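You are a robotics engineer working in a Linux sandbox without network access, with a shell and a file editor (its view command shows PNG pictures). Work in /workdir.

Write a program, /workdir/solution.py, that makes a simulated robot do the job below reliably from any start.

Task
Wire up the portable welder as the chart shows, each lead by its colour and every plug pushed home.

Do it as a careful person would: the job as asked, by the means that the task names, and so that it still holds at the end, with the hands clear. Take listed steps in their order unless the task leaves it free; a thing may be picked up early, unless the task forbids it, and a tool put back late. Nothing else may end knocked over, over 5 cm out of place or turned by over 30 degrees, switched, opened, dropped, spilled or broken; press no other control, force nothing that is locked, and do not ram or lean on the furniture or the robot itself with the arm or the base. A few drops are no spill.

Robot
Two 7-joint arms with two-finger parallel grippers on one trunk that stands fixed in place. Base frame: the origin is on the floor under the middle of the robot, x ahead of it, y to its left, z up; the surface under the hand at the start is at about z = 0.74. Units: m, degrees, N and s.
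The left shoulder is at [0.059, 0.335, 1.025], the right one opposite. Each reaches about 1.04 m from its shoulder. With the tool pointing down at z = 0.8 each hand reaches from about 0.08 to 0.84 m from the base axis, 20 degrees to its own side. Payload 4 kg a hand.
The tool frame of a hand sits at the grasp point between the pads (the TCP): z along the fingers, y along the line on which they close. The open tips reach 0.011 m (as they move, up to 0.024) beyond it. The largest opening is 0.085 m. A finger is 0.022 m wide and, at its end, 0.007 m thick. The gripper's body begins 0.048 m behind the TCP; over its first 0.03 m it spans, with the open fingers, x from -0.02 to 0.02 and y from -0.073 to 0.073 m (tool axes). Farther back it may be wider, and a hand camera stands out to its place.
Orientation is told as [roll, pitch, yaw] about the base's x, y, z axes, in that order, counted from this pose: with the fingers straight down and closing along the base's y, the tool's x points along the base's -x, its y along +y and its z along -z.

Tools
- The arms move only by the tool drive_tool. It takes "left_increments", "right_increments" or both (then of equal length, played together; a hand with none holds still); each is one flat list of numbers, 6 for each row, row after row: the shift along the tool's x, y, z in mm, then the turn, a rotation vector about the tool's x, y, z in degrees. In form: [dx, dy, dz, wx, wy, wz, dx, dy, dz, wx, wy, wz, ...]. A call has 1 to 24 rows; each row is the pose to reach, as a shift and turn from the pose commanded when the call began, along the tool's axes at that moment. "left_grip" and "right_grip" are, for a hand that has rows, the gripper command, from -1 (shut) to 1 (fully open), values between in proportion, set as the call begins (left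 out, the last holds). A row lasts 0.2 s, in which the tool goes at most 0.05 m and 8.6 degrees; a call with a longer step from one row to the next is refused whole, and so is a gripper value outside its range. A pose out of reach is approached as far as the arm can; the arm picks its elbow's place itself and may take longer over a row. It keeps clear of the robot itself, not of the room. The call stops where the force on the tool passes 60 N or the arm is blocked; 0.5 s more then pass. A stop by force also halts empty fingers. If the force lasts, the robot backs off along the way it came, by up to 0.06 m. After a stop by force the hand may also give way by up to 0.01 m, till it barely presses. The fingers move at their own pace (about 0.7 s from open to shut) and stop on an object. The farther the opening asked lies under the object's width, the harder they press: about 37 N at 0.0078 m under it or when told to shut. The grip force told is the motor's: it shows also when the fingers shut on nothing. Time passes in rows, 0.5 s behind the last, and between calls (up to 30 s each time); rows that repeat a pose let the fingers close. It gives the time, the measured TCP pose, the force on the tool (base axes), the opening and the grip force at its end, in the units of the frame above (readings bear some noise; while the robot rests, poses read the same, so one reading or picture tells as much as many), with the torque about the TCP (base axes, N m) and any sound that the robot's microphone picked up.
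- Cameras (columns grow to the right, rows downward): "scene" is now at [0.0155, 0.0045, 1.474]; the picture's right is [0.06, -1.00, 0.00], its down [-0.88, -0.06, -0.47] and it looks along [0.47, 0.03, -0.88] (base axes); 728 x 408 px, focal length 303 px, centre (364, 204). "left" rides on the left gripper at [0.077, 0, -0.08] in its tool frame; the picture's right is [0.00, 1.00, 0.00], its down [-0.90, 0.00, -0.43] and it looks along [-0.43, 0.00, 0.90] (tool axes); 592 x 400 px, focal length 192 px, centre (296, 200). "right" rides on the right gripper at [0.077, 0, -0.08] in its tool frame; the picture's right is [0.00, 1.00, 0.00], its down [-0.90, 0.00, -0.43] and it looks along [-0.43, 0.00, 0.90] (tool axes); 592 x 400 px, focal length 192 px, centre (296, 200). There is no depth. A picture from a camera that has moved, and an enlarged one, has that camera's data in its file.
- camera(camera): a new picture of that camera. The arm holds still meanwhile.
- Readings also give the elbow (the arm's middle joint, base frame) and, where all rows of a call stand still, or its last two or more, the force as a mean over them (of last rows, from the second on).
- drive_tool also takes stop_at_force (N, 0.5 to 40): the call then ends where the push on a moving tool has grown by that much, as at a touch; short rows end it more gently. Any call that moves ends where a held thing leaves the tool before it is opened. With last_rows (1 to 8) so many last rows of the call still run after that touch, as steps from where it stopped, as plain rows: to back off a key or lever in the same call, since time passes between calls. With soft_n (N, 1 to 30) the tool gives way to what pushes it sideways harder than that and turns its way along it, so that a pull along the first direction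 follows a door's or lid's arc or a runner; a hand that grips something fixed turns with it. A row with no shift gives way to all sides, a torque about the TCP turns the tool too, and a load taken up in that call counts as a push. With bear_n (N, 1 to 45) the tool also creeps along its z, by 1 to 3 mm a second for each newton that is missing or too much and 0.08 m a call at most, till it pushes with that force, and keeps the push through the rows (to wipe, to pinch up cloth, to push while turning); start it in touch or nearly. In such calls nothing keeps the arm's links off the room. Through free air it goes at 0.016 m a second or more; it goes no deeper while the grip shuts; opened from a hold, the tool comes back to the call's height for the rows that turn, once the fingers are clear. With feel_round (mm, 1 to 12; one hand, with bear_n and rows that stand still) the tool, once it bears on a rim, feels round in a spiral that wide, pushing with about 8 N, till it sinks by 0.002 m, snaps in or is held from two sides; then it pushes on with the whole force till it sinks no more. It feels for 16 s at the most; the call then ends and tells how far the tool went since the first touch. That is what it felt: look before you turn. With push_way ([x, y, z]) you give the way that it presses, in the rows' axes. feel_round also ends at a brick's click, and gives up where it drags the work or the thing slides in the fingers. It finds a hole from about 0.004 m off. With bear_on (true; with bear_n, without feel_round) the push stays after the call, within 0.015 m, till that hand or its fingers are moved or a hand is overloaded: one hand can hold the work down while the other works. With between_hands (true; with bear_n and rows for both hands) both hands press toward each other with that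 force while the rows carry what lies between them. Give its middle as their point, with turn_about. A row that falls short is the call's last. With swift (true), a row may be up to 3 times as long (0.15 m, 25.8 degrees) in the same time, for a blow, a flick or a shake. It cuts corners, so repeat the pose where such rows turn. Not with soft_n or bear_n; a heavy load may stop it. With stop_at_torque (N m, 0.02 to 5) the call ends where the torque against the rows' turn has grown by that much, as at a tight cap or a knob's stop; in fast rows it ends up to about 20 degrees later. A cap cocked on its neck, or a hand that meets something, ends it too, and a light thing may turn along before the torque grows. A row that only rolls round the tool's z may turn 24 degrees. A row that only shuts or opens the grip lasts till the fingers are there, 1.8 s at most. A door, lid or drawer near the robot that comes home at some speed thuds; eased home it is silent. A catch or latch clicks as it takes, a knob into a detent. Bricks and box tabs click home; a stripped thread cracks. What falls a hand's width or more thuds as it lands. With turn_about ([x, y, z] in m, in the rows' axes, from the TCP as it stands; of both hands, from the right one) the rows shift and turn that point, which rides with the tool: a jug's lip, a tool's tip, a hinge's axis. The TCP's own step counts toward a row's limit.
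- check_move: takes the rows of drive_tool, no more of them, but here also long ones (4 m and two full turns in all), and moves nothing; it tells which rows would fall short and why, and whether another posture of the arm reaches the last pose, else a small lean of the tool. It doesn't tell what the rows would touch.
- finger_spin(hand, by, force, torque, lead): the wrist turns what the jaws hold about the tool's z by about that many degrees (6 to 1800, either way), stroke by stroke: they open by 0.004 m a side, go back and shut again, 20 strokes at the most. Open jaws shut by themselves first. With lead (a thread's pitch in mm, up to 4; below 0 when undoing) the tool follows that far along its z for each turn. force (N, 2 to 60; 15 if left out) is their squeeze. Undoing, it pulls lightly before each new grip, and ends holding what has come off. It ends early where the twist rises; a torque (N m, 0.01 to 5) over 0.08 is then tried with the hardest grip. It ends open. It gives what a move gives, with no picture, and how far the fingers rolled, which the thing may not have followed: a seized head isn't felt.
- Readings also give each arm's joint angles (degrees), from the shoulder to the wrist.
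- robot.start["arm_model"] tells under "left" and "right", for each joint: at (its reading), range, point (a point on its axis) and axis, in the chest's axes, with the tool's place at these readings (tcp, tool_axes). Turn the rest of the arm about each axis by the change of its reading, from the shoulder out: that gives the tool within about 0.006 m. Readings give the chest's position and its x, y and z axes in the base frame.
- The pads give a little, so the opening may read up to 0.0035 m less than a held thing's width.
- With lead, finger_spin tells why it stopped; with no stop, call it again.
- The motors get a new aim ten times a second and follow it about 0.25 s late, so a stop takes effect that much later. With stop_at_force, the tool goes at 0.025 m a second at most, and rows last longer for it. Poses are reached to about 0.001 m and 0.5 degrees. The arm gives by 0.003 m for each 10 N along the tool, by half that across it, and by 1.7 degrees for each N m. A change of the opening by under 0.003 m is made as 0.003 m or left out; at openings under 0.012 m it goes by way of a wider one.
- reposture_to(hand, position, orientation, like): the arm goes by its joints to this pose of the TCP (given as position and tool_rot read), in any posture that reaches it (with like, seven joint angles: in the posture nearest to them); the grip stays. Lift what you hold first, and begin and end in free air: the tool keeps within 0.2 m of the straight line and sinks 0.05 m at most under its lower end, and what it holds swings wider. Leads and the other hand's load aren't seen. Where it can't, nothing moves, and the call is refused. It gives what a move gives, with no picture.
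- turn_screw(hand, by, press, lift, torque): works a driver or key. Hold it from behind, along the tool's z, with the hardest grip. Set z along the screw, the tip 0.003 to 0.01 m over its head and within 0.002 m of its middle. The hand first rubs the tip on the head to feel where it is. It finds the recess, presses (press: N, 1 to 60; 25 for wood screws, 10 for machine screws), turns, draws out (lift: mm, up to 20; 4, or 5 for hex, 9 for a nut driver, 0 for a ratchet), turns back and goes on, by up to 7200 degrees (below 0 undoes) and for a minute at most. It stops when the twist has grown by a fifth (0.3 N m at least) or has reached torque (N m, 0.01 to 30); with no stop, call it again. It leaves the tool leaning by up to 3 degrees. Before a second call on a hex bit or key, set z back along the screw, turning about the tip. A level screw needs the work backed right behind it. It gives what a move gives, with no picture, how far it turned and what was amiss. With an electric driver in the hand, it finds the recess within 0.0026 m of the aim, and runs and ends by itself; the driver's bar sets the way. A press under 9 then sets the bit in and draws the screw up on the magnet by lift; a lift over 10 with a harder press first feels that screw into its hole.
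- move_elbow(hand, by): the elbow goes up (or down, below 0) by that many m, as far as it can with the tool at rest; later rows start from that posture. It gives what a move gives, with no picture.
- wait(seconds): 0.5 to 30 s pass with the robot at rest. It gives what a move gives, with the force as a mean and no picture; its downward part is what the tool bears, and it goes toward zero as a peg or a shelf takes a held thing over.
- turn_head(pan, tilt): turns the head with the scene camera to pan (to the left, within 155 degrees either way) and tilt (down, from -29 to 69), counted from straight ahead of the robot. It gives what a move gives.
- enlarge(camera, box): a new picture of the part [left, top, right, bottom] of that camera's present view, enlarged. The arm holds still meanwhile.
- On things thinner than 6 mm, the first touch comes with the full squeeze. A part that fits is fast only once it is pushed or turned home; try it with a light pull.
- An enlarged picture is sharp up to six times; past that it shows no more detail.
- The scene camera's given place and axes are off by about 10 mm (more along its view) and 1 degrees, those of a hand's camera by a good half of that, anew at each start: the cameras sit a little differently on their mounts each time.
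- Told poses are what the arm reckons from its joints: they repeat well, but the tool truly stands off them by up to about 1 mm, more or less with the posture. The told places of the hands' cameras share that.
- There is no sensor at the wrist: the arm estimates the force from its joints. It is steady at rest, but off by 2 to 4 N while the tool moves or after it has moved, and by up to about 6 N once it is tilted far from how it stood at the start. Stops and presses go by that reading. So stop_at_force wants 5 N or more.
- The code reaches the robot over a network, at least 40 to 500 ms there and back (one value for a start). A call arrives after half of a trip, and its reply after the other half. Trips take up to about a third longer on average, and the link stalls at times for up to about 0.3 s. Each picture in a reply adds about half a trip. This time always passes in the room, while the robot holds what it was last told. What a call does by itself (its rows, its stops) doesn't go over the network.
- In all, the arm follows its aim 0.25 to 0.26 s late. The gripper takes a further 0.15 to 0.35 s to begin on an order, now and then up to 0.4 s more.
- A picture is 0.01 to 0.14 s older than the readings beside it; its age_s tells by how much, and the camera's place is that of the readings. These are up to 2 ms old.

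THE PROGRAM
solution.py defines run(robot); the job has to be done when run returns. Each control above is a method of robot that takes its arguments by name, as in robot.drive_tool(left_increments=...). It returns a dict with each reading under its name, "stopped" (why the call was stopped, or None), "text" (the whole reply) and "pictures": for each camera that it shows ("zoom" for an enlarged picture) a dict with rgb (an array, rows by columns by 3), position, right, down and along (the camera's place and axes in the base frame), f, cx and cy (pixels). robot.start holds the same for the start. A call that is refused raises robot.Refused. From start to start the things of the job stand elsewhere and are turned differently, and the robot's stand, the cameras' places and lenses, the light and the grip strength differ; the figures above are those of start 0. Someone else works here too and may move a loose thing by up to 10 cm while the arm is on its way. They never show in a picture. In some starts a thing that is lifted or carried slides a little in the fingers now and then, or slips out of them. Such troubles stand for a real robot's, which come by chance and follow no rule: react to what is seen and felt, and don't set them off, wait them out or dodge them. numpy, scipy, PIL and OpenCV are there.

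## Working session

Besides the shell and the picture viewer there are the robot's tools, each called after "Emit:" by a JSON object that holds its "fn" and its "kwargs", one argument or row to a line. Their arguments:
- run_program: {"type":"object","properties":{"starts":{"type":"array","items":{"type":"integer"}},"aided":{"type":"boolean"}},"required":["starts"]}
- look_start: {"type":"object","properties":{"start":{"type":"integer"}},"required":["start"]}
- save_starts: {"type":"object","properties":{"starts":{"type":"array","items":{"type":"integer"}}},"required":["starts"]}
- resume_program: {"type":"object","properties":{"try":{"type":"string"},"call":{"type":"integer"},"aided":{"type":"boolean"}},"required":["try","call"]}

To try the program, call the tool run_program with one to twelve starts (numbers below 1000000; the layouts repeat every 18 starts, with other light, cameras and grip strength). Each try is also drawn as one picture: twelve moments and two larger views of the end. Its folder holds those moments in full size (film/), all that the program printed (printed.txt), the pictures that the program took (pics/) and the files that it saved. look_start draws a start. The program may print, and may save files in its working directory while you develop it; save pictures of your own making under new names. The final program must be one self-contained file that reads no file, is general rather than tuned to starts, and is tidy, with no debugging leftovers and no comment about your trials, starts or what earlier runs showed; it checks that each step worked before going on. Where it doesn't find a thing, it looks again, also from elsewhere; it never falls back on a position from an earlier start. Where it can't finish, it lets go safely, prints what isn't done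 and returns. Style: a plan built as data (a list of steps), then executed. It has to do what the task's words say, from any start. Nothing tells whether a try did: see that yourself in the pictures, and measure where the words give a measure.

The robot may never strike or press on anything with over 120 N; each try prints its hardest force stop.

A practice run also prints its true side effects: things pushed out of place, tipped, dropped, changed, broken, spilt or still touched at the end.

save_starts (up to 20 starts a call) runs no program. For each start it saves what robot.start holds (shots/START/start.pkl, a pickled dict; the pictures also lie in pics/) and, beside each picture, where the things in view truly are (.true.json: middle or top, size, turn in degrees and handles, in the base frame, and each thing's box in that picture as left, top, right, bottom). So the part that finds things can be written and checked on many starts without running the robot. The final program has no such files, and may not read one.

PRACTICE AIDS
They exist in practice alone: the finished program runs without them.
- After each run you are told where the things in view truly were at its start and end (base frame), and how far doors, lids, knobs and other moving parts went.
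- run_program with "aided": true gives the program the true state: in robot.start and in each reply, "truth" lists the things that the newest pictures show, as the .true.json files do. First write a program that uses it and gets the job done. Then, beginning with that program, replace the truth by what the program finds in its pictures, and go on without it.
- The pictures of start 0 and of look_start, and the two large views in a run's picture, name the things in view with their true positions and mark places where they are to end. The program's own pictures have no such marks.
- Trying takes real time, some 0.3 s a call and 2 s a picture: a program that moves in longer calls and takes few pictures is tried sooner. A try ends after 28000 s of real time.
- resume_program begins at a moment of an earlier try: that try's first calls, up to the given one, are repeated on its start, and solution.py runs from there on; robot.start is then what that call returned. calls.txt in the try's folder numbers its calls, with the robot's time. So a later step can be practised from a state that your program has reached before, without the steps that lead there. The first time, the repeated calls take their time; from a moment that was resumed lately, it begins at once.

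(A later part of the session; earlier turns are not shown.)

Emit:
{"fn": "run_program", "kwargs": {
  "starts": [0,7,9,13,15,17]
}}

```text
start 0: the program ran to its end; ended at 88 s after 45 calls; force stops 0; side effects: none; picture: runs/008_start0/film.png
truly, at the start (base frame, m): yellow lead middle [0.295, 0.31, 0.744]; yellow plug middle [0.285, 0.187, 0.747], turned 66.0 degrees; yellow plug middle [0.326, 0.19, 0.747], turned -172.0 degrees; blue lead middle [0.445, -0.263, 0.743]; blue plug middle [0.398, -0.156, 0.747], turned -146.0 degrees; blue plug middle [0.433, -0.137, 0.747], turned -142.0 degrees; red lead middle [0.293, 0.185, 0.743]; red plug middle [0.307, 0.05, 0.747], turned -77.0 degrees; red plug middle [0.346, 0.062, 0.747], turned -2.0 degrees; green lead middle [0.308, -0.245, 0.743]; green plug middle [0.278, -0.114, 0.747], turned -10.0 degrees; green plug middle [0.318, -0.11, 0.747], turned -5.0 degrees; stylus stand middle [0.527, -0.141, 0.797], turned -83.0 degrees; lens stand middle [0.471, 0.169, 0.795], turned -83.0 degrees; battery pack middle [0.455, 0.277, 0.765], turned -84.0 degrees; earth block middle [0.516, -0.248, 0.76], turned -86.0 degrees
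truly, at the end (base frame, m): yellow lead middle [0.295, 0.31, 0.744]; yellow plug middle [0.285, 0.187, 0.747], turned 66.0 degrees; yellow plug middle [0.326, 0.19, 0.747], turned -172.0 degrees; blue lead middle [0.445, -0.263, 0.743]; blue plug middle [0.398, -0.156, 0.747], turned -146.0 degrees; blue plug middle [0.433, -0.137, 0.747], turned -142.0 degrees; red lead middle [0.293, 0.185, 0.743]; red plug middle [0.307, 0.05, 0.747], turned -77.0 degrees; red plug middle [0.346, 0.062, 0.747], turned -2.0 degrees; green lead middle [0.308, -0.245, 0.743]; green plug middle [0.278, -0.114, 0.747], turned -10.0 degrees; green plug middle [0.318, -0.11, 0.747], turned -5.0 degrees; portable welder middle [0.486, 0.014, 0.776], turned -93.0 degrees; lens stand middle [0.471, 0.169, 0.795], turned -83.0 degrees; stylus stand middle [0.527, -0.141, 0.797], turned -83.0 degrees; battery pack middle [0.455, 0.277, 0.765], turned -84.0 degrees
truly, parts that move: pink mailer left inner wall turns from 90 (shut) to 0 (open) degrees: 0 at the start, 0 to 0 on the way, 0 at the end; pink mailer left wall top turns from 90 (shut) to 0 (open) degrees: 0 at the start, 0 to 0 on the way, 0 at the end; pink mailer left outer wall turns from 90 (shut) to 0 (open) degrees: -0 at the start, -0 to -0 on the way, -0 at the end
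left park True [-34.8   8.8   2.5  91.5  -8.4  85.9 -51.6] 16.2
right park True [-36.9   8.9  -0.1  91.3  -7.8  85.8 -52.4] 28.4
[[ 0.45551641  0.07251196  0.812     ]
 [ 0.45302596  0.03171758  0.812     ]
 [ 0.45050315 -0.00912836  0.812     ]
 [ 0.44796333 -0.05003055  0.812     ]]
True None True [  26.7   28.6  -23.    83.3   11.3   70.5 -140.7]
True None True [ 15.6  28.7 -46.7  92.8  22.3  68.1 -67.4]
True None True [  6.5  42.3 -65.   83.6  38.6  78.7   6.5]
True None True [  47.1   21.1  -36.8  137.9   94.9   49.8 -142.6]
left park True [-39.6   8.9  -3.   91.4  -7.7  85.7 -52.3] 53.1
True None True [  28.4   30.4  -24.4   80.3   12.6   71.7 -143.6]
True None True [ 18.   31.4 -48.1  89.4  24.4  70.1 -70.1]
True None True [  9.5  44.6 -65.9  80.3  40.4  80.6   4.5]
True None True [  48.4   23.6  -37.5  134.5   93.5   51.9 -140.9]
right park True [-37.9   8.8  -1.   91.4  -7.9  85.7 -52.1] 76.0
None [-21.   42.8 -45.9 131.7 -90.7  28.7 164.8]
None [-22.1  43.7 -47.4 131.4 -89.7  27.5  74.1]
every row is in reach

start 7: the program ran to its end; ended at 77 s after 37 calls; force stops 0; side effects: none; picture: runs/008_start7/film.png
truly, at the start (base frame, m): yellow lead middle [0.337, 0.304, 0.743]; yellow plug middle [0.282, 0.192, 0.747], turned -25.0 degrees; yellow plug middle [0.32, 0.181, 0.747], turned 169.0 degrees; blue lead middle [0.347, -0.136, 0.743]; blue plug middle [0.344, -0.011, 0.747], turned -176.0 degrees; blue plug middle [0.383, -0.019, 0.747], turned -159.0 degrees; red lead middle [0.338, 0.203, 0.745]; red plug middle [0.342, 0.072, 0.747], turned -160.0 degrees; red plug middle [0.382, 0.078, 0.747], turned 6.0 degrees; green lead middle [0.318, -0.21, 0.744]; green plug middle [0.248, -0.096, 0.747], turned -153.0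 degrees; green plug middle [0.274, -0.084, 0.747], turned -164.0 degrees; lens stand middle [0.457, 0.175, 0.795], turned -87.0 degrees; portable welder middle [0.477, 0.021, 0.776], turned -92.0 degrees; battery pack middle [0.524, 0.281, 0.765], turned -95.0 degrees; stylus stand middle [0.471, -0.132, 0.797], turned -98.0 degrees
truly, at the end (base frame, m): yellow lead middle [0.337, 0.304, 0.743]; yellow plug middle [0.282, 0.192, 0.747], turned -25.0 degrees; yellow plug middle [0.32, 0.181, 0.747], turned 169.0 degrees; blue lead middle [0.347, -0.136, 0.743]; blue plug middle [0.344, -0.011, 0.747], turned -176.0 degrees; blue plug middle [0.383, -0.019, 0.747], turned -159.0 degrees; red lead middle [0.338, 0.203, 0.745]; red plug middle [0.342, 0.072, 0.747], turned -160.0 degrees; red plug middle [0.382, 0.078, 0.747], turned 6.0 degrees; green lead middle [0.318, -0.21, 0.744]; green plug middle [0.248, -0.096, 0.747], turned -153.0 degrees; green plug middle [0.274, -0.084, 0.747], turned -164.0 degrees; purple cloth middle [0.409, 0.519, 0.753], its own corners [[0.283, 0.609, 0.746], [0.282, 0.423, 0.748], [0.553, 0.45, 0.746], [0.546, 0.606, 0.746]], 64% lying open; pink mailer left inner wall middle [0.36, -0.498, 0.741], turned to 0.0 degrees (shut 90.0, open 0.0); pink mailer left wall top middle [0.36, -0.53, 0.741], turned to 0.0 degrees (shut 90.0, open 0.0); wooden tray middle [0.41, 0.515, 0.749], turned -90.0 degrees
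truly, parts that move: pink mailer left inner wall turns from 90 (shut) to 0 (open) degrees: 0 at the start, 0 to 0 on the way, 0 at the end; pink mailer left wall top turns from 90 (shut) to 0 (open) degrees: 0 at the start, 0 to 0 on the way, 0 at the end
left park True [-35.    8.9   2.1  91.3  -8.2  86.  -51.7] 15.9
right park True [-39.2   8.8  -2.8  91.3  -7.5  85.7 -52.9] 28.1
[[ 0.4615351   0.08288096  0.812     ]
 [ 0.45993938  0.04057226  0.812     ]
 [ 0.45833602 -0.00165681  0.812     ]
 [ 0.45674156 -0.043855    0.812     ]]
True None True [  25.7   28.4  -22.3   83.5   11.    70.1 -139.2]
True None True [ 14.4  28.8 -46.3  92.6  22.1  68.2 -65.8]
True None True [  5.1  42.1 -64.8  83.6  38.2  78.5   8.3]
True None True [  45.    20.8  -37.   139.    96.9   49.2 -143.1]
left park True [-36.6   8.8   0.6  91.5  -8.2  85.8 -51.5] 53.0
True None True [  29.6   31.6  -23.2   78.    12.3   72.8 -143.2]
True None True [ 19.7  32.6 -46.4  87.   24.2  71.  -69.4]
True None True [ 11.   45.3 -64.6  78.2  40.4  81.    5.4]
True None True [  49.3   24.1  -35.4  132.8   93.3   51.3 -139.3]
right park True [-36.7   9.    0.2  91.3  -8.   86.  -52.1] 76.5

start 9: the program ran to its end; ended at 74 s after 37 calls; force stops 0; side effects: none; picture: runs/008_start9/film.png
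truly, at the start (base frame, m): yellow lead middle [0.238, 0.296, 0.743]; yellow plug middle [0.272, 0.177, 0.747], turned 21.0 degrees; yellow plug middle [0.308, 0.194, 0.747], turned 20.0 degrees; blue lead middle [0.348, -0.19, 0.744]; blue plug middle [0.345, -0.062, 0.747], turned 175.0 degrees; blue plug middle [0.388, -0.075, 0.747], turned 172.0 degrees; red lead middle [0.367, 0.252, 0.743]; red plug middle [0.344, 0.12, 0.747], turned -171.0 degrees; red plug middle [0.384, 0.119, 0.747], turned -14.0 degrees; green lead middle [0.386, -0.105, 0.743]; green plug middle [0.358, 0.023, 0.747], turned -172.0 degrees; green plug middle [0.397, 0.033, 0.747], turned -171.0 degrees; stylus stand middle [0.472, -0.13, 0.797], turned -81.0 degrees; lens stand middle [0.494, 0.184, 0.795], turned -85.0 degrees; portable welder middle [0.499, 0.027, 0.776], turned -87.0 degrees; earth block middle [0.481, -0.244, 0.76], turned -97.0 degrees
truly, at the end (base frame, m): yellow lead middle [0.238, 0.296, 0.743]; yellow plug middle [0.272, 0.177, 0.747], turned 21.0 degrees; yellow plug middle [0.308, 0.194, 0.747], turned 20.0 degrees; blue lead middle [0.348, -0.19, 0.744]; blue plug middle [0.345, -0.062, 0.747], turned 175.0 degrees; blue plug middle [0.388, -0.075, 0.747], turned 172.0 degrees; red lead middle [0.367, 0.252, 0.743]; red plug middle [0.344, 0.12, 0.747], turned -171.0 degrees; red plug middle [0.384, 0.119, 0.747], turned -14.0 degrees; green lead middle [0.386, -0.105, 0.743]; green plug middle [0.358, 0.023, 0.747], turned -172.0 degrees; green plug middle [0.397, 0.033, 0.747], turned -171.0 degrees; purple cloth middle [0.409, 0.519, 0.753], its own corners [[0.283, 0.609, 0.746], [0.282, 0.423, 0.748], [0.553, 0.45, 0.746], [0.546, 0.606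, 0.746]], 64% lying open; pink mailer left inner wall middle [0.36, -0.498, 0.741], turned to 0.0 degrees (shut 90.0, open 0.0); pink mailer left wall top middle [0.36, -0.53, 0.741], turned to 0.0 degrees (shut 90.0, open 0.0); wooden tray middle [0.41, 0.515, 0.749], turned -90.0 degrees
truly, parts that move: pink mailer left inner wall turns from 90 (shut) to 0 (open) degrees: 0 at the start, 0 to 0 on the way, 0 at the end; pink mailer left wall top turns from 90 (shut) to 0 (open) degrees: 0 at the start, 0 to 0 on the way, 0 at the end; pink mailer left outer wall turns from 90 (shut) to 0 (open) degrees: -0 at the start, -0 to -0 on the way, -0 at the end
left park True [-34.3   8.9   3.2  91.4  -8.5  86.  -51.4] 16.0
right park True [-32.6   8.8   4.9  91.4  -8.6  86.1 -51.3] 28.1
[[ 0.45923662  0.0721178   0.812     ]
 [ 0.46158227  0.03138421  0.812     ]
 [ 0.4639418  -0.00942972  0.812     ]
 [ 0.46631654 -0.05039838  0.812     ]]
True None True [  26.8   29.6  -21.6   81.5   11.    71.1 -139.8]
True None True [ 15.6  29.5 -45.9  91.3  22.5  68.6 -65.6]
True None True [  6.9  42.9 -64.1  81.8  38.6  79.3   7.9]
True None True [  44.5   21.4  -37.1  137.5   96.6   48.9 -141.9]
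left park True [-37.4   8.8  -0.3  91.4  -8.1  85.9 -51.9] 51.5
True None True [  28.7   31.5  -23.    78.3   12.5   72.5 -142.6]
True None True [ 18.   31.9 -46.8  88.2  24.1  70.2 -68.7]
True None True [  9.8  45.2 -64.9  78.3  40.4  81.4   6.8]
True None True [  48.9   23.1  -34.2  133.8   94.    49.7 -139.6]
right park True [-37.3   8.9  -0.4  91.3  -7.9  86.  -52.2] 73.8

start 13: the program ran to its end; ended at 76 s after 37 calls; force stops 0; side effects: none; picture: runs/008_start13/film.png
truly, at the start (base frame, m): yellow lead middle [0.271, 0.183, 0.742]; yellow plug middle [0.293, 0.061, 0.747], turned 19.0 degrees; yellow plug middle [0.331, 0.075, 0.747], turned 19.0 degrees; blue lead middle [0.396, -0.241, 0.743]; blue plug middle [0.414, -0.118, 0.747], turned 169.0 degrees; blue plug middle [0.452, -0.131, 0.747], turned -154.0 degrees; red lead middle [0.424, 0.194, 0.743]; red plug middle [0.386, 0.07, 0.747], turned 165.0 degrees; red plug middle [0.424, 0.057, 0.747], turned -23.0 degrees; green lead middle [0.279, -0.152, 0.742]; green plug middle [0.314, -0.022, 0.747], turned 157.0 degrees; green plug middle [0.351, -0.038, 0.747], turned 157.0 degrees; battery pack middle [0.507, 0.286, 0.765], turned -97.0 degrees; lens stand middle [0.552, 0.17, 0.795], turned -90.0 degrees; earth block middle [0.516, -0.244, 0.76], turned -83.0 degrees; stylus stand middle [0.541, -0.141, 0.797], turned -96.0 degrees
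truly, at the end (base frame, m): yellow lead middle [0.271, 0.183, 0.742]; yellow plug middle [0.293, 0.061, 0.747], turned 19.0 degrees; yellow plug middle [0.331, 0.075, 0.747], turned 19.0 degrees; blue lead middle [0.396, -0.241, 0.743]; blue plug middle [0.414, -0.118, 0.747], turned 169.0 degrees; blue plug middle [0.452, -0.131, 0.747], turned -154.0 degrees; red lead middle [0.424, 0.194, 0.743]; red plug middle [0.386, 0.07, 0.747], turned 165.0 degrees; red plug middle [0.424, 0.057, 0.747], turned -23.0 degrees; green lead middle [0.279, -0.152, 0.742]; green plug middle [0.314, -0.022, 0.747], turned 157.0 degrees; green plug middle [0.351, -0.038, 0.747], turned 157.0 degrees; pink mailer left inner wall middle [0.41, -0.498, 0.741], turned to 0.0 degrees (shut 90.0, open 0.0); purple cloth middle [0.459, 0.519, 0.753], its own corners [[0.333, 0.609, 0.746], [0.332, 0.423, 0.748], [0.603, 0.45, 0.746], [0.596, 0.606, 0.746]], 64% lying open; pink mailer left wall top middle [0.41, -0.53, 0.741], turned to 0.0 degrees (shut 90.0, open 0.0); pink mailer left front ear middle [0.329, -0.571, 0.741], turned to -0.0 degrees (shut 90.0, open 0.0)
truly, parts that move: pink mailer left inner wall turns from 90 (shut) to 0 (open) degrees: 0 at the start, 0 to 0 on the way, 0 at the end; pink mailer left wall top turns from 90 (shut) to 0 (open) degrees: 0 at the start, 0 to 0 on the way, 0 at the end; pink mailer left front ear turns from 90 (shut) to 0 (open) degrees: -0 at the start, -0 to -0 on the way, -0 at the end
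left park True [-34.4   8.6   2.9  91.6  -8.3  85.7 -51.4] 13.4
right park True [-39.1   8.7  -2.5  91.5  -7.7  85.5 -52.3] 24.9
[[ 0.52093018  0.05667078  0.812     ]
 [ 0.51707696  0.01419919  0.812     ]
 [ 0.51311516 -0.02837309  0.812     ]
 [ 0.509237   -0.07102084  0.812     ]]
True None True [  27.9   36.3  -18.8   69.    10.9   76.5 -136.4]
True None True [ 18.8  34.6 -40.8  81.   23.   72.6 -61. ]
True None True [ 11.3  46.6 -58.1  70.2  38.4  82.4  14.7]
True None True [  42.7   23.1  -28.9  131.9  101.2   42.6 -136.5]
left park True [-38.    8.9  -1.2  91.4  -7.9  85.9 -52.3] 51.8
True None True [  26.8   35.   -18.2   71.3   10.3   75.5 -134.6]
True None True [ 16.4  33.8 -41.9  82.9  23.   72.  -60.7]
True None True [  8.9  45.8 -58.8  72.4  38.   81.7  15.7]
True None True [  40.8   22.3  -29.7  134.   103.    42.4 -138.1]
right park True [-37.1   8.7  -0.1  91.4  -8.1  85.8 -52.3] 76.2

start 15: the program ran to its end; ended at 80 s after 37 calls; force stops 0; side effects: none; picture: runs/008_start15/film.png
truly, at the start (base frame, m): yellow lead middle [0.283, 0.152, 0.743]; yellow plug middle [0.258, 0.031, 0.747], turned -172.0 degrees; yellow plug middle [0.298, 0.029, 0.747], turned -170.0 degrees; blue lead middle [0.38, -0.288, 0.743]; blue plug middle [0.347, -0.169, 0.747], turned -167.0 degrees; blue plug middle [0.386, -0.164, 0.747], turned -130.0 degrees; red lead middle [0.38, 0.132, 0.743]; red plug middle [0.34, 0.01, 0.747], turned 164.0 degrees; red plug middle [0.377, -0.004, 0.747], turned -25.0 degrees; green lead middle [0.258, -0.28, 0.743]; green plug middle [0.24, -0.147, 0.747], turned -15.0 degrees; green plug middle [0.28, -0.147, 0.747], turned -10.0 degrees; lens stand middle [0.457, 0.121, 0.795], turned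 -88.0 degrees; battery pack middle [0.53, 0.23, 0.765], turned -100.0 degrees; earth block middle [0.501, -0.291, 0.76], turned -97.0 degrees; stylus stand middle [0.475, -0.185, 0.797], turned -92.0 degrees
truly, at the end (base frame, m): yellow lead middle [0.283, 0.152, 0.743]; yellow plug middle [0.258, 0.031, 0.747], turned -172.0 degrees; yellow plug middle [0.298, 0.029, 0.747], turned -170.0 degrees; blue lead middle [0.38, -0.288, 0.743]; blue plug middle [0.347, -0.169, 0.747], turned -167.0 degrees; blue plug middle [0.386, -0.164, 0.747], turned -130.0 degrees; red lead middle [0.38, 0.132, 0.743]; red plug middle [0.34, 0.01, 0.747], turned 164.0 degrees; red plug middle [0.377, -0.004, 0.747], turned -25.0 degrees; green lead middle [0.258, -0.28, 0.743]; green plug middle [0.24, -0.147, 0.747], turned -15.0 degrees; green plug middle [0.28, -0.147, 0.747], turned -10.0 degrees; purple cloth middle [0.409, 0.469, 0.753], its own corners [[0.283, 0.559, 0.746], [0.282, 0.373, 0.748], [0.553, 0.4, 0.746], [0.546, 0.556, 0.746]], 64% lying open; pink mailer left inner wall middle [0.36, -0.548, 0.741], turned to 0.0 degrees (shut 90.0, open 0.0); wooden tray middle [0.41, 0.465, 0.749], turned -90.0 degrees; pink mailer left wall top middle [0.36, -0.58, 0.741], turned to 0.0 degrees (shut 90.0, open 0.0)
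truly, parts that move: pink mailer left inner wall turns from 90 (shut) to 0 (open) degrees: 0 at the start, 0 to 0 on the way, 0 at the end; pink mailer left wall top turns from 90 (shut) to 0 (open) degrees: 0 at the start, 0 to 0 on the way, 0 at the end
left park True [-39.4   9.   -2.8  91.1  -7.6  86.  -52.5] 16.1
right park True [-37.7   8.8  -0.9  91.3  -7.8  85.9 -52.1] 27.1
[[ 0.46797054  0.03328615  0.812     ]
 [ 0.46891346 -0.00907546  0.812     ]
 [ 0.46983421 -0.05136822  0.812     ]
 [ 0.47073304 -0.09366471  0.812     ]]
True None True [  31.    33.9  -21.9   74.4   12.7   74.  -143.1]
True None True [ 21.1  34.2 -45.6  84.1  24.8  72.2 -69.4]
True None True [ 13.   46.6 -63.4  74.4  40.7  82.6   6.8]
True None True [  49.7   24.9  -33.4  130.8   94.    50.3 -138.6]
left park True [-38.8   8.9  -2.   91.3  -7.8  85.9 -52.2] 54.8
True None True [  24.8   28.7  -21.    82.7   10.3   70.6 -137.1]
True None True [ 12.8  28.2 -45.6  92.9  21.6  67.9 -63. ]
True None True [  3.4  41.9 -64.1  83.4  37.6  78.   10.5]
True None True [  39.6   20.5  -39.7  139.9   98.8   48.4 -142.1]
right park True [-37.1   8.9   0.1  91.4  -8.2  85.9 -52. ] 79.6

start 17: the program ran to its end; ended at 67 s after 37 calls; force stops 0; side effects: none; picture: runs/008_start17/film.png
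truly, at the start (base frame, m): yellow lead middle [0.294, 0.28, 0.743]; yellow plug middle [0.256, 0.169, 0.747], turned 162.0 degrees; yellow plug middle [0.293, 0.153, 0.747], turned 167.0 degrees; blue lead middle [0.363, -0.104, 0.743]; blue plug middle [0.343, 0.019, 0.747], turned -173.0 degrees; blue plug middle [0.383, 0.019, 0.747], turned -135.0 degrees; red lead middle [0.342, 0.369, 0.743]; red plug middle [0.335, 0.235, 0.747], turned -165.0 degrees; red plug middle [0.374, 0.239, 0.747], turned -7.0 degrees; green lead middle [0.295, -0.14, 0.743]; green plug middle [0.267, -0.009, 0.747], turned -10.0 degrees; green plug middle [0.307, -0.006, 0.747], turned -6.0 degrees; stylus stand middle [0.479, -0.042, 0.797], turned -86.0 degrees; portable welder middle [0.487, 0.118, 0.776], turned -85.0 degrees; battery pack middle [0.46, 0.381, 0.765], turned -75.0 degrees; earth block middle [0.515, -0.152, 0.76], turned -102.0 degrees
truly, at the end (base frame, m): yellow lead middle [0.294, 0.28, 0.743]; yellow plug middle [0.256, 0.169, 0.747], turned 162.0 degrees; yellow plug middle [0.293, 0.153, 0.747], turned 167.0 degrees; blue lead middle [0.363, -0.104, 0.743]; blue plug middle [0.343, 0.019, 0.747], turned -173.0 degrees; blue plug middle [0.383, 0.019, 0.747], turned -135.0 degrees; red lead middle [0.342, 0.369, 0.743]; red plug middle [0.335, 0.235, 0.747], turned -165.0 degrees; red plug middle [0.374, 0.239, 0.747], turned -7.0 degrees; green lead middle [0.295, -0.14, 0.743]; green plug middle [0.267, -0.009, 0.747], turned -10.0 degrees; green plug middle [0.307, -0.006, 0.747], turned -6.0 degrees; pink mailer left outer wall middle [0.36, -0.462, 0.741], turned to -0.0 degrees (shut 90.0, open 0.0); pink mailer left wall top middle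 [0.36, -0.43, 0.741], turned to 0.0 degrees (shut 90.0, open 0.0); pink mailer middle [0.36, -0.58, 0.741], turned -90.0 degrees; pink mailer left back ear middle [0.442, -0.471, 0.741], turned to 0.0 degrees (shut 90.0, open 0.0)
truly, parts that move: pink mailer left inner wall turns from 90 (shut) to 0 (open) degrees: 0 at the start, 0 to 0 on the way, 0 at the end; pink mailer left outer wall turns from 90 (shut) to 0 (open) degrees: -0 at the start, -0 to -0 on the way, -0 at the end; pink mailer left wall top turns from 90 (shut) to 0 (open) degrees: 0 at the start, 0 to 0 on the way, 0 at the end; pink mailer left front ear turns from 90 (shut) to 0 (open) degrees: -0 at the start, -0 to -0 on the way, -0 at the end; pink mailer left back ear turns from 90 (shut) to 0 (open) degrees: 0 at the start, 0 to 0 on the way, 0 at the end
left park True [-33.7   8.8   3.6  91.4  -8.4  85.9 -51.7] 10.3
right park True [-34.3   8.6   3.2  91.7  -8.5  85.7 -51.3] 22.5
[[0.46425512 0.17331941 0.812     ]
 [0.4673232  0.13147217 0.812     ]
 [0.47057351 0.0897522  0.812     ]
 [0.47367092 0.04801444 0.812     ]]
True None True [  15.7   22.2  -20.2   92.4    8.1   66.7 -127.7]
True None True [  1.8  20.6 -43.5 102.1  16.   63.5 -50.8]
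True None True [ -8.2  34.8 -61.9  92.6  31.8  72.2  20.8]
False None False [  10.1    5.5  -39.7  145.   106.6   18.2 -119.7]
left park True [-33.4   8.9   4.3  91.4  -8.6  86.  -51.2] 45.3
True None True [  39.3   42.   -21.3   59.1   13.8   81.1 -147.7]
True None True [ 32.7  41.6 -42.8  70.   27.5  78.4 -73.6]
True None True [ 26.1  51.9 -59.3  59.8  42.6  87.8   6.1]
True None True [  79.8   27.2    1.9  117.7   79.5   36.7 -125.9]
right park True [-35.8   8.9   1.3  91.4  -8.2  85.9 -51.8] 67.4
```

```bash
cd /workdir; ls; ls dev runs; cat dev/p1.py
```

```text
dev
pics
runs
shots
solution.py
start0
v
dev:
base.py
cal0.pkl
dbg.py
e1.py
e2.py
e3.py
e4.py
e5.py
kin.py
map1.py
map2.py
mont.py
p1.py
p3.py
t1.py
t2.py
t3.py
vis.py

runs:
002_start1
003_start0
004_start0
005_start0
006_start0
007_start0
008_start0
008_start13
008_start15
008_start17
008_start7
008_start9
"""Wire up the portable welder: both plugs of each lead go into the sockets that the chart gives for its colour.

A plug is taken from above, across its body, and turned pin down so that the hand's camera looks
over it at the socket. The cameras are first calibrated on the sockets themselves.
"""
from dataclasses import dataclass

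import cv2
import numpy as np
from scipy.optimize import least_squares
from scipy.spatial.transform import Rotation as Rot

UP = np.array([0.0, 0.0, 1.0])
TOOL_DOWN = np.diag([-1.0, 1.0, -1.0])
HANDS = ("left", "right")
SIDE = {"left": 1.0, "right": -1.0}
ROUGH_TABLE = 0.74
rad = np.radians

# Plugs: a cylindrical body with a tapered boot behind it and a pin in front.
BODY_R, BODY_L, BODY_ROUNDING = 0.007, 0.028, 0.0008
BOOT_L, BOOT_R = 0.010, (0.004, 0.0025)
PIN_L = {"red": 0.030, "green": 0.030, "yellow": 0.0095, "blue": 0.0095}
HUE = {"red": 0.0, "yellow": 45.0, "green": 127.0, "blue": 220.0}
CHROMA = {"red": (1, -0.5, -0.5), "yellow": (0.5, 0.5, -1), "green": (-0.5, 1, -0.5), "blue": (-0.5, -0.5, 1)}

# Devices: the sockets' height, and blocks (front, back, half width, height) about the sockets' middle.
SOCKET_HEIGHT = {"welder": 0.072, "battery": 0.050, "lens": 0.028, "stylus": 0.040, "earth": 0.040}
SOCKET_PITCH = 0.042
BLOCKS = {
    "welder": [(-0.028, 0.083, 0.092, 0.072), (-0.040, 0.0, 0.080, 0.048)],
    "battery": [(-0.025, 0.086, 0.036, 0.050)],
    "lens": [(-0.025, 0.086, 0.036, 0.028), (0.045, 0.090, 0.038, 0.110)],
    "stylus": [(-0.025, 0.086, 0.036, 0.040), (0.035, 0.088, 0.038, 0.115)],
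    "earth": [(-0.026, 0.085, 0.036, 0.014), (-0.020, 0.020, 0.020, 0.040)],
}


class Trouble(Exception):
    """A step could not be done this time."""


# ---------------------------------------------------------------- geometry

def unit(v):
    return v / np.maximum(np.linalg.norm(v, axis=-1, keepdims=True), 1e-12)


def level(azimuth):
    return np.array([np.cos(azimuth), np.sin(azimuth), 0.0])


def turn(rotvec):
    return Rot.from_rotvec(rotvec).as_matrix()


def tool_axes(camera_azimuth, tilt=0.0):
    """The fingers point down, tilted toward the side on which the camera rides (degrees)."""
    way, tilt = level(rad(camera_azimuth)), rad(tilt)
    x, z = np.cos(tilt) * way + np.sin(tilt) * UP, np.sin(tilt) * way - np.cos(tilt) * UP
    return np.stack([x, np.cross(z, x), z], 1)


def between(a, b, step, swing):
    """Poses from a (left out) to b, at most step metres and swing degrees apart."""
    spin = Rot.from_matrix(a[1].T @ b[1]).as_rotvec()
    count = int(np.ceil(max(np.linalg.norm(b[0] - a[0]) / step, np.linalg.norm(spin) / rad(swing), 1e-6)))
    return [(a[0] + (b[0] - a[0]) * t, a[1] @ turn(spin * t)) for t in np.arange(1, count + 1) / count]


def plane_grid(centre, half_x, half_y, step):
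    x, y = (np.arange(-round(h / step), round(h / step) + 1) * step for h in (half_x, half_y))
    x, y = np.meshgrid(x, y, indexing="ij")
    return np.stack([x, y, 0 * x], -1) + centre


class Chain:
    """Forward and inverse kinematics of one arm, for many postures at once."""

    def __init__(self, model, chest):
        self.at = rad(model["at"])
        self.low, self.high = rad(model["range"]).T
        self.points, self.axes = np.array(model["point"]) + chest, unit(np.array(model["axis"], float))
        self.tcp = np.array(model["tcp"]) + chest
        self.tool = Rot.from_matrix(np.array(model["tool_axes"]).T).as_matrix()

    def forward(self, q):
        rot, shift, points, axes = np.tile(np.eye(3), (len(q), 1, 1)), np.zeros((len(q), 3)), [], []
        for i, (point, axis) in enumerate(zip(self.points, self.axes)):
            points.append(rot @ point + shift)
            axes.append(rot @ axis)
            rot = rot @ turn((q[:, i] - self.at[i])[:, None] * axis)
            shift = points[-1] - rot @ point
        return rot @ self.tcp + shift, rot @ self.tool, np.stack(points, 1), np.stack(axes, 1)

    def solve(self, q, position, axes, rounds=30):
        """Postures near q that reach the pose, how far each misses it, and the places of their joints."""
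        for _ in range(rounds + 1):
            tcp, rot, points, ways = self.forward(q)
            miss = np.concatenate([position - tcp, 0.3 * Rot.from_matrix(axes @ rot.transpose(0, 2, 1)).as_rotvec()], 1)
            jac = np.concatenate([np.cross(ways, tcp[:, None] - points), 0.3 * ways], 2)
            step = (jac @ np.linalg.solve(jac.transpose(0, 2, 1) @ jac + 1e-4 * np.eye(6), miss[..., None]))[..., 0]
            q = np.clip(q + step * np.minimum(1, 0.4 / (np.abs(step).max(1, keepdims=True) + 1e-9)), self.low, self.high)
        return q, np.linalg.norm(miss, axis=1), points

    def margin(self, q):
        return np.degrees(np.minimum(q - self.low, self.high - q).min(-1))


# ---------------------------------------------------------------- pictures

class View:
    """One picture. Its camera's pose is the told one, corrected by that camera's entry in mounts."""

    def __init__(self, picture, camera, mounts):
        self.rgb, self.camera, self.mounts = picture["rgb"], camera, mounts
        self.f, self.centre = picture["f"], np.array([picture["cx"], picture["cy"]]) - 0.5
        self.told_place = np.array(picture["position"])
        self.told_axes = Rot.from_matrix(np.stack([picture[k] for k in ("right", "down", "along")], 1)).as_matrix()
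        self.maps = {}

    def pose(self, mount=None):
        mount = self.mounts[self.camera] if mount is None else mount
        return self.told_place + self.told_axes @ mount[:3], self.told_axes @ turn(mount[3:])

    def project(self, points, mount=None):
        place, axes = self.pose(mount)
        local = (points - place) @ axes
        return self.centre + self.f * local[..., :2] / np.maximum(local[..., 2:], 1e-3)

    def ray(self, pixels):
        place, axes = self.pose()
        flat = (np.asarray(pixels, float) - self.centre) / self.f
        return place, unit(np.concatenate([flat, np.ones_like(flat[..., :1])], -1) @ axes.T)

    def at_height(self, pixels, z):
        place, way = self.ray(pixels)
        return place + way * (z - place[2]) / np.minimum(way[..., 2:], -1e-3)

    def pixel_size(self, point):
        place, axes = self.pose()
        return max((point - place) @ axes[:, 2], 1e-3) / self.f

    def inside(self, pixels):
        return np.all((pixels >= 0) & (pixels <= np.array(self.rgb.shape[1::-1]) - 1), -1)

    def read(self, pixels, image=None):
        image = self.rgb.astype(np.float32) if image is None else image
        flat = np.clip(pixels, -1, 2000).astype(np.float32).reshape(-1, pixels.shape[-2], 2)
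        values = cv2.remap(image, flat, None, cv2.INTER_LINEAR, borderMode=cv2.BORDER_REPLICATE)
        return values.reshape(pixels.shape[:-1] + image.shape[2:])

    def chroma(self, colour):
        return self.rgb.astype(np.float32) @ np.float32(CHROMA[colour])

    def likeness(self, colour):
        """For each pixel, from 0 to 1, how much it looks like that lead's plastic."""
        if colour not in self.maps:
            smooth = cv2.GaussianBlur(self.rgb.astype(np.float32), (0, 0), 0.7)
            hue, saturation, value = cv2.split(cv2.cvtColor(smooth, cv2.COLOR_RGB2HSV))
            off = np.abs((hue - HUE[colour] + 180) % 360 - 180) / (24.0 if colour in ("green", "blue") else 12.0)
            self.maps[colour] = (np.clip(2.0 - 1.5 * off, 0, 1) * np.clip((saturation - 0.33) / 0.14, 0, 1)
                                 * np.clip((saturation * value - 10) / 10, 0, 1))
        return self.maps[colour]


# ---------------------------------------------------------------- sockets

def ring_peaks(view, centre, half_x, half_y, count):
    """The likeliest places, on the level plane through centre, of a washer with a hole in its middle."""
    step = 0.0007
    grid = plane_grid(centre, half_x + 0.014, half_y + 0.014, step)
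    pixels = view.project(grid)
    image = cv2.GaussianBlur(np.log(view.read(pixels) + 25), (0, 0), 1.0)
    gx, gy = np.gradient(image, axis=(0, 1))
    parts = [(gx * gx - gy * gy).sum(-1), (2 * gx * gy).sum(-1), (gx * gx + gy * gy).sum(-1)]
    parts = [p / np.sqrt(parts[2] + 1e-4) for p in parts]
    x, y = np.mgrid[-18:19, -18:19] * step
    radius, angle = np.hypot(x, y), 2 * np.arctan2(y, x)
    score = 0
    for low, high in ((0.002, 0.0055), (0.0085, 0.0118)):
        band = (radius > low) & (radius < high)
        cos, sin, total = (cv2.filter2D(p, -1, (band * k / band.sum()).astype(np.float32))
                           for p, k in zip(parts, (np.cos(angle), np.sin(angle), 1.0)))
        score = score + (cos + sin) / (total + 0.015)
    score = score * cv2.erode(view.inside(pixels).astype(np.uint8), np.ones((31, 31)), borderValue=0)
    rows, columns = np.nonzero((score == cv2.dilate(score, np.ones((21, 21)))) & (score > 0.45))
    return [grid[rows[i], columns[i]] for i in np.argsort(-score[rows, columns])[:count]]


def ring_centre(view, guess):
    """The exact middle of a socket near guess, or None where the pattern there is not concentric."""
    centre = np.array(guess, float)
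    for sharpness in (1, 3, 5, 7):
        grid = plane_grid(centre, 0.0135, 0.0135, 0.00025)
        image = cv2.GaussianBlur(np.log(view.read(view.project(grid)) + 25), (0, 0), 1.0)
        gx, gy = np.gradient(image, axis=(0, 1))
        dx, dy = (grid - centre)[..., 0], (grid - centre)[..., 1]
        radius = np.hypot(dx, dy) + 1e-9
        radial, energy = (gx * dx[..., None] + gy * dy[..., None]) / radius[..., None], gx * gx + gy * gy + 1e-12
        weight = ((radius > 0.0015) & (radius < 0.012))[..., None] * (radial ** 2 / energy) ** sharpness
        xx, xy, yy = (weight * gy * gy).sum(-1), -(weight * gx * gy).sum(-1), (weight * gx * gx).sum(-1)
        normal = np.array([[xx.sum(), xy.sum()], [xy.sum(), yy.sum()]]) + 1e-12 * np.eye(2)
        centre[:2] += np.linalg.solve(normal, [(xx * dx + xy * dy).sum(), (xy * dx + yy * dy).sum()])
    bins = (radius / 0.0004).astype(int)
    sizes = np.maximum(np.bincount(bins.ravel()), 1)
    profile = np.stack([np.bincount(bins.ravel(), radial[..., k].ravel()) / sizes for k in range(3)], -1)
    hole, rim = ((profile[bins[band]] ** 2).sum() / energy[band].sum()
                 for band in ((radius > 0.0015) & (radius < 0.006), (radius > 0.008) & (radius < 0.012)))
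    return centre if min(hole, rim) > 0.2 and hole + rim > 0.85 else None


def find_sockets(view, centre, half_x, half_y, count=14):
    found = (ring_centre(view, guess) for guess in ring_peaks(view, centre, half_x, half_y, count))
    return [place for place in found if place is not None]


def socket_row(places):
    """Four of the places that stand in a line at the welder's pitch, from left to right, or None."""
    for first in places:
        for last in places:
            if first[1] > last[1] and abs(np.linalg.norm(last - first) / (3 * SOCKET_PITCH) - 1) < 0.12:
                wanted = np.linspace(first, last, 4)
                row = np.array([min(places, key=lambda p: np.linalg.norm(p - w)) for w in wanted])
                if np.abs(row - wanted).max() < 0.003:
                    return row
    return None


def adjust(mounts, points, sightings):
    """Fit the cameras' mounts (in place) and the points to sightings (view, point's index, pixel).

    Gives the points and by how much each sighting misses, in metres.
    """
    cameras = list(mounts)
    groups = {}
    for number, (view, _, _) in enumerate(sightings):
        groups.setdefault(view, []).append(number)
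    index, pixels = np.array([s[1] for s in sightings]), np.array([s[2] for s in sightings])
    sizes = np.array([view.pixel_size(points[i]) for view, i, _ in sightings])[:, None]

    def residuals(x):
        trial, places = x[:6 * len(cameras)].reshape(-1, 6), x[6 * len(cameras):].reshape(-1, 3)
        seen = np.zeros_like(pixels)
        for view, numbers in groups.items():
            seen[numbers] = view.project(places[index[numbers]], trial[cameras.index(view.camera)])
        return np.concatenate([((seen - pixels) * sizes).ravel() / 0.0004,
                               (trial / np.repeat([0.010, 0.015], 3)).ravel(), (places - points).ravel() / 0.03])

    start = np.concatenate([np.ravel([mounts[c] for c in cameras]), points.ravel()])
    fit = least_squares(residuals, start, loss="soft_l1", x_scale=0.001)
    mounts.update(zip(cameras, fit.x[:6 * len(cameras)].reshape(-1, 6)))
    misses = np.linalg.norm(fit.fun[:pixels.size].reshape(-1, 2), axis=1) * 0.0004
    return fit.x[6 * len(cameras):].reshape(-1, 3), misses
```

```bash
cd /workdir; cat dev/p3.py dev/e5.py dev/dbg.py dev/mont.py
```

```text
# ---------------------------------------------------------------- the robot

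class Arm:
    """One arm's readings and moves. A pose is a pair: the TCP's position and the tool's axes."""

    def __init__(self, rig, name):
        self.rig, self.name, self.side = rig, name, SIDE[name]
        start = rig.robot.start
        self.chain = Chain(start["arm_model"][name], np.array(start["chest position"]))
        view, (position, axes) = View(start["pictures"][name], name, rig.mounts), self.pose
        self.seat = axes.T @ (view.told_place - position), axes.T @ view.told_axes

    def reading(self, name):
        return np.array(self.rig.state[f"{self.name}_{name}"])

    @property
    def pose(self):
        return self.reading("position"), Rot.from_euler("xyz", self.reading("tool_rot"), degrees=True).as_matrix() @ TOOL_DOWN

    @property
    def joints(self):
        return rad(self.reading("joint angles"))

    def pose_in(self, view):
        """The tool's pose at the moment of a picture of its own camera."""
        axes = view.told_axes @ self.seat[1].T
        return view.told_place - axes @ self.seat[0], axes

    def rows(self, base, poses):
        rows = [np.r_[1000 * base[1].T @ (p - base[0]), Rot.from_matrix(base[1].T @ axes).as_rotvec(degrees=True)]
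                for p, axes in poses]
        return {f"{self.name}_increments": np.ravel(rows).tolist()}

    def move(self, *waypoints, opening=None, step=0.04, swing=8.0, rest=2, **options):
        """Go through the waypoints in straight lines. Gives why the robot stopped, or None."""
        poses = [self.pose]
        for waypoint in waypoints:
            poses += between(poses[-1], waypoint, step, swing)
        poses += poses[-1:] * rest
        if opening is not None:
            options[f"{self.name}_grip"] = float(np.clip(2 * opening / 0.085 - 1, -1, 1))
        for first in range(1, len(poses), 24):
            stopped = self.rig.call("drive_tool", **self.rows(poses[first - 1], poses[first:first + 24]), **options)
            if stopped:
                return stopped
        return None

    def shift(self, by, **options):
        position, axes = self.pose
        return self.move((position + by, axes), **options)

    def go(self, *waypoints, **options):
        """A move through free air, which has to arrive."""
        stopped = self.move(*waypoints, **options)
        if stopped or not self.is_at(waypoints[-1]):
            raise Trouble(f"the {self.name} hand did not get where it was sent: {stopped or 'it fell short'}")

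    def is_at(self, pose, within=0.006):
        position, axes = self.pose
        return np.linalg.norm(position - pose[0]) < within and Rot.from_matrix(axes.T @ pose[1]).magnitude() < rad(3)

    def can_go(self, *waypoints):
        poses = [self.pose]
        for waypoint in waypoints:
            poses += between(poses[-1], waypoint, 1.0, 60.0)
        try:
            return "fall short" not in self.rig.robot.check_move(**self.rows(poses[0], poses[1:]))["text"]
        except self.rig.robot.Refused:
            return False

    def reposture(self, pose, like):
        """Go to the pose by the joints, in the posture nearest to like. Tells whether it got there."""
        orientation = Rot.from_matrix(pose[1] @ TOOL_DOWN).as_euler("xyz", degrees=True)
        try:
            self.rig.call("reposture_to", hand=self.name, position=pose[0].tolist(), orientation=orientation.tolist(),
                          like=np.degrees(like).tolist())
        except self.rig.robot.Refused:
            return False
        return self.is_at(pose)


class Rig:
    """The robot as a whole: its newest readings, its arms and its cameras."""

    def __init__(self, robot):
        self.robot, self.state, self.heard = robot, robot.start, ""
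        self.mounts = {camera: np.zeros(6) for camera in ("scene",) + HANDS}
        self.scene = robot.start["pictures"]["scene"]
        self.arms = {name: Arm(self, name) for name in HANDS}

    def call(self, tool, **arguments):
        self.state = getattr(self.robot, tool)(**arguments)
        self.heard += " " + str(self.state.get("heard", ""))
        return self.state["stopped"]

    def turn_head(self, pan, tilt):
        self.call("turn_head", pan=pan, tilt=tilt)
        self.scene = self.robot.camera(camera="scene")["pictures"]["scene"]

    def look(self, camera, point, focal):
        """A new picture round the point, enlarged to about that focal length in pixels."""
        whole = View(self.scene if camera == "scene" else self.robot.start["pictures"][camera], camera, self.mounts)
        if camera != "scene":
            (position, axes), seat = self.arms[camera].pose, self.arms[camera].seat
            whole.told_place, whole.told_axes = position + axes @ seat[0], axes @ seat[1]
        size = np.array(whole.rgb.shape[1::-1], float)
        half = size / 2 / np.clip(focal / whole.f, 1.05, 6.0)
        middle = np.clip(whole.project(np.asarray(point)), half, size - half)
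        box = np.round(np.r_[middle - half, middle + half]).astype(int).tolist()
        return View(self.robot.enlarge(camera=camera, box=box)["pictures"]["zoom"], camera, self.mounts)


def run(robot):
    rig=Rig(robot)
    def park(arm):
        s=arm.side; pose=(np.array([0.36,0.50*s,1.08]),tool_axes(90*s,-10))
        like=rad([-36,10,0,90,-8,85,-52])
        ok=arm.reposture(pose,like); print(arm.name,'park',ok,arm.reading('joint angles'),rig.state['time_s'])
        if not ok: arm.move(pose); print(arm.pose[0],arm.reading('joint angles'))
    for arm in rig.arms.values():
        p,R=arm.pose; arm.move((np.array([0.38,arm.side*max(0.3,arm.side*p[1]),1.10]),R))
    for arm in rig.arms.values(): park(arm)
    row=None
    for y in (0,0.28,-0.28):
        v=rig.look('scene',[0.43,y,0.78],900)
        if row is None: row=socket_row(find_sockets(v,np.array([0.5,y,0.812]),0.2,0.3))
    print(row); W=row.mean(0)
    for h in HANDS: rig.look(h,[W[0]-0.08,W[1]+0.1*SIDE[h],0.76],450)
    for arm in rig.arms.values():
        s=arm.side
        for off,az,tilt in (((-0.03,0,0.17),90,0),((-0.09,0,0.16),0,0),((-0.03,0,0.16),-80,0),((-0.13,0,0.11),-20,45)):
            pose=(W+off,tool_axes(az*s,tilt)); c=arm.can_go(pose); st=arm.move(pose); print(c,st,arm.is_at(pose),arm.reading('joint angles'))
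            rig.look(arm.name,W,260)
        arm.move((W+(-0.13,0.1*s,0.25),tool_axes(0,0))); park(arm)
    if abs(W[0]-0.464)<0.02 and robot.start['head pan, tilt'][0]==3.7:
        arm=rig.arms['right']; P=np.array([0.36,0.0,0.92])
        for R in (tool_axes(90,60),tool_axes(90,60)@turn([0,0,rad(90)])):
            print(arm.move((P,R),opening=0.03),arm.reading('joint angles')); rig.look('scene',P-R[:,2]*0.09,1300); rig.look('left',P-R[:,2]*0.09,900)
        print(rig.robot.check_move(right_increments=[0,0,1,0,0,0])['text'])
    print(pickle_truth(robot))
def pickle_truth(robot): return ''


import pickle as _pk
_V=[]
_look=Rig.look
def _look2(self,camera,point,focal):
    v=_look(self,camera,point,focal)
    import sys
    _V.append(dict(rgb=v.rgb,cam=camera,f=v.f,cx=v.centre[0]+.5,cy=v.centre[1]+.5,position=v.told_place,right=v.told_axes[:,0],down=v.told_axes[:,1],along=v.told_axes[:,2],point=np.array(point),by=sys._getframe(1).f_code.co_name,t=self.state['time_s'],mounts={k:m.copy() for k,m in self.mounts.items()},state={k:x for k,x in self.state.items() if k not in('pictures','arm_model','text')},seat={k:a.seat for k,a in self.arms.items()}))
    return v
Rig.look=_look2
_run=run
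def run(robot):
    try: _run(robot)
    finally: _pk.dump(_V,open('views.pkl','wb'))
import sys,glob,pickle
from PIL import Image,ImageDraw
import numpy as np
def mont(ims,out='/workdir/v/a.png',cols=3,scale=1.0,tags=None):
    ims=[Image.fromarray(i) if isinstance(i,np.ndarray) else i for i in ims]
    ims=[i.resize((int(i.width*scale),int(i.height*scale)),Image.LANCZOS) for i in ims]
    w=max(i.width for i in ims);h=max(i.height for i in ims)
    im=Image.new('RGB',(w*min(cols,len(ims)),h*((len(ims)+cols-1)//cols)))
    for k,i in enumerate(ims):
        im.paste(i,((k%cols)*w,(k//cols)*h))
        if tags: ImageDraw.Draw(im).text(((k%cols)*w+3,(k//cols)*h+3),str(tags[k]),fill=(255,255,0),stroke_width=1,stroke_fill=(0,0,0))
    im.save(out)
if __name__=='__main__':
    d=glob.glob(f'/workdir/runs/{sys.argv[1]}*')[0]
    fs=sorted(f for f in glob.glob(d+'/pics/*.png') if '/000_' not in f)
    if len(sys.argv)>4: fs=[f for f in fs if any((int(a.split('-')[0])<=int(f.split('/')[-1].split('_')[0])<=int(a.split('-')[-1])) for a in sys.argv[4].split(','))]
    mont([Image.open(f) for f in fs],cols=int(sys.argv[2]),scale=float(sys.argv[3]),tags=[f.split('/')[-1][:-4] for f in fs])
```

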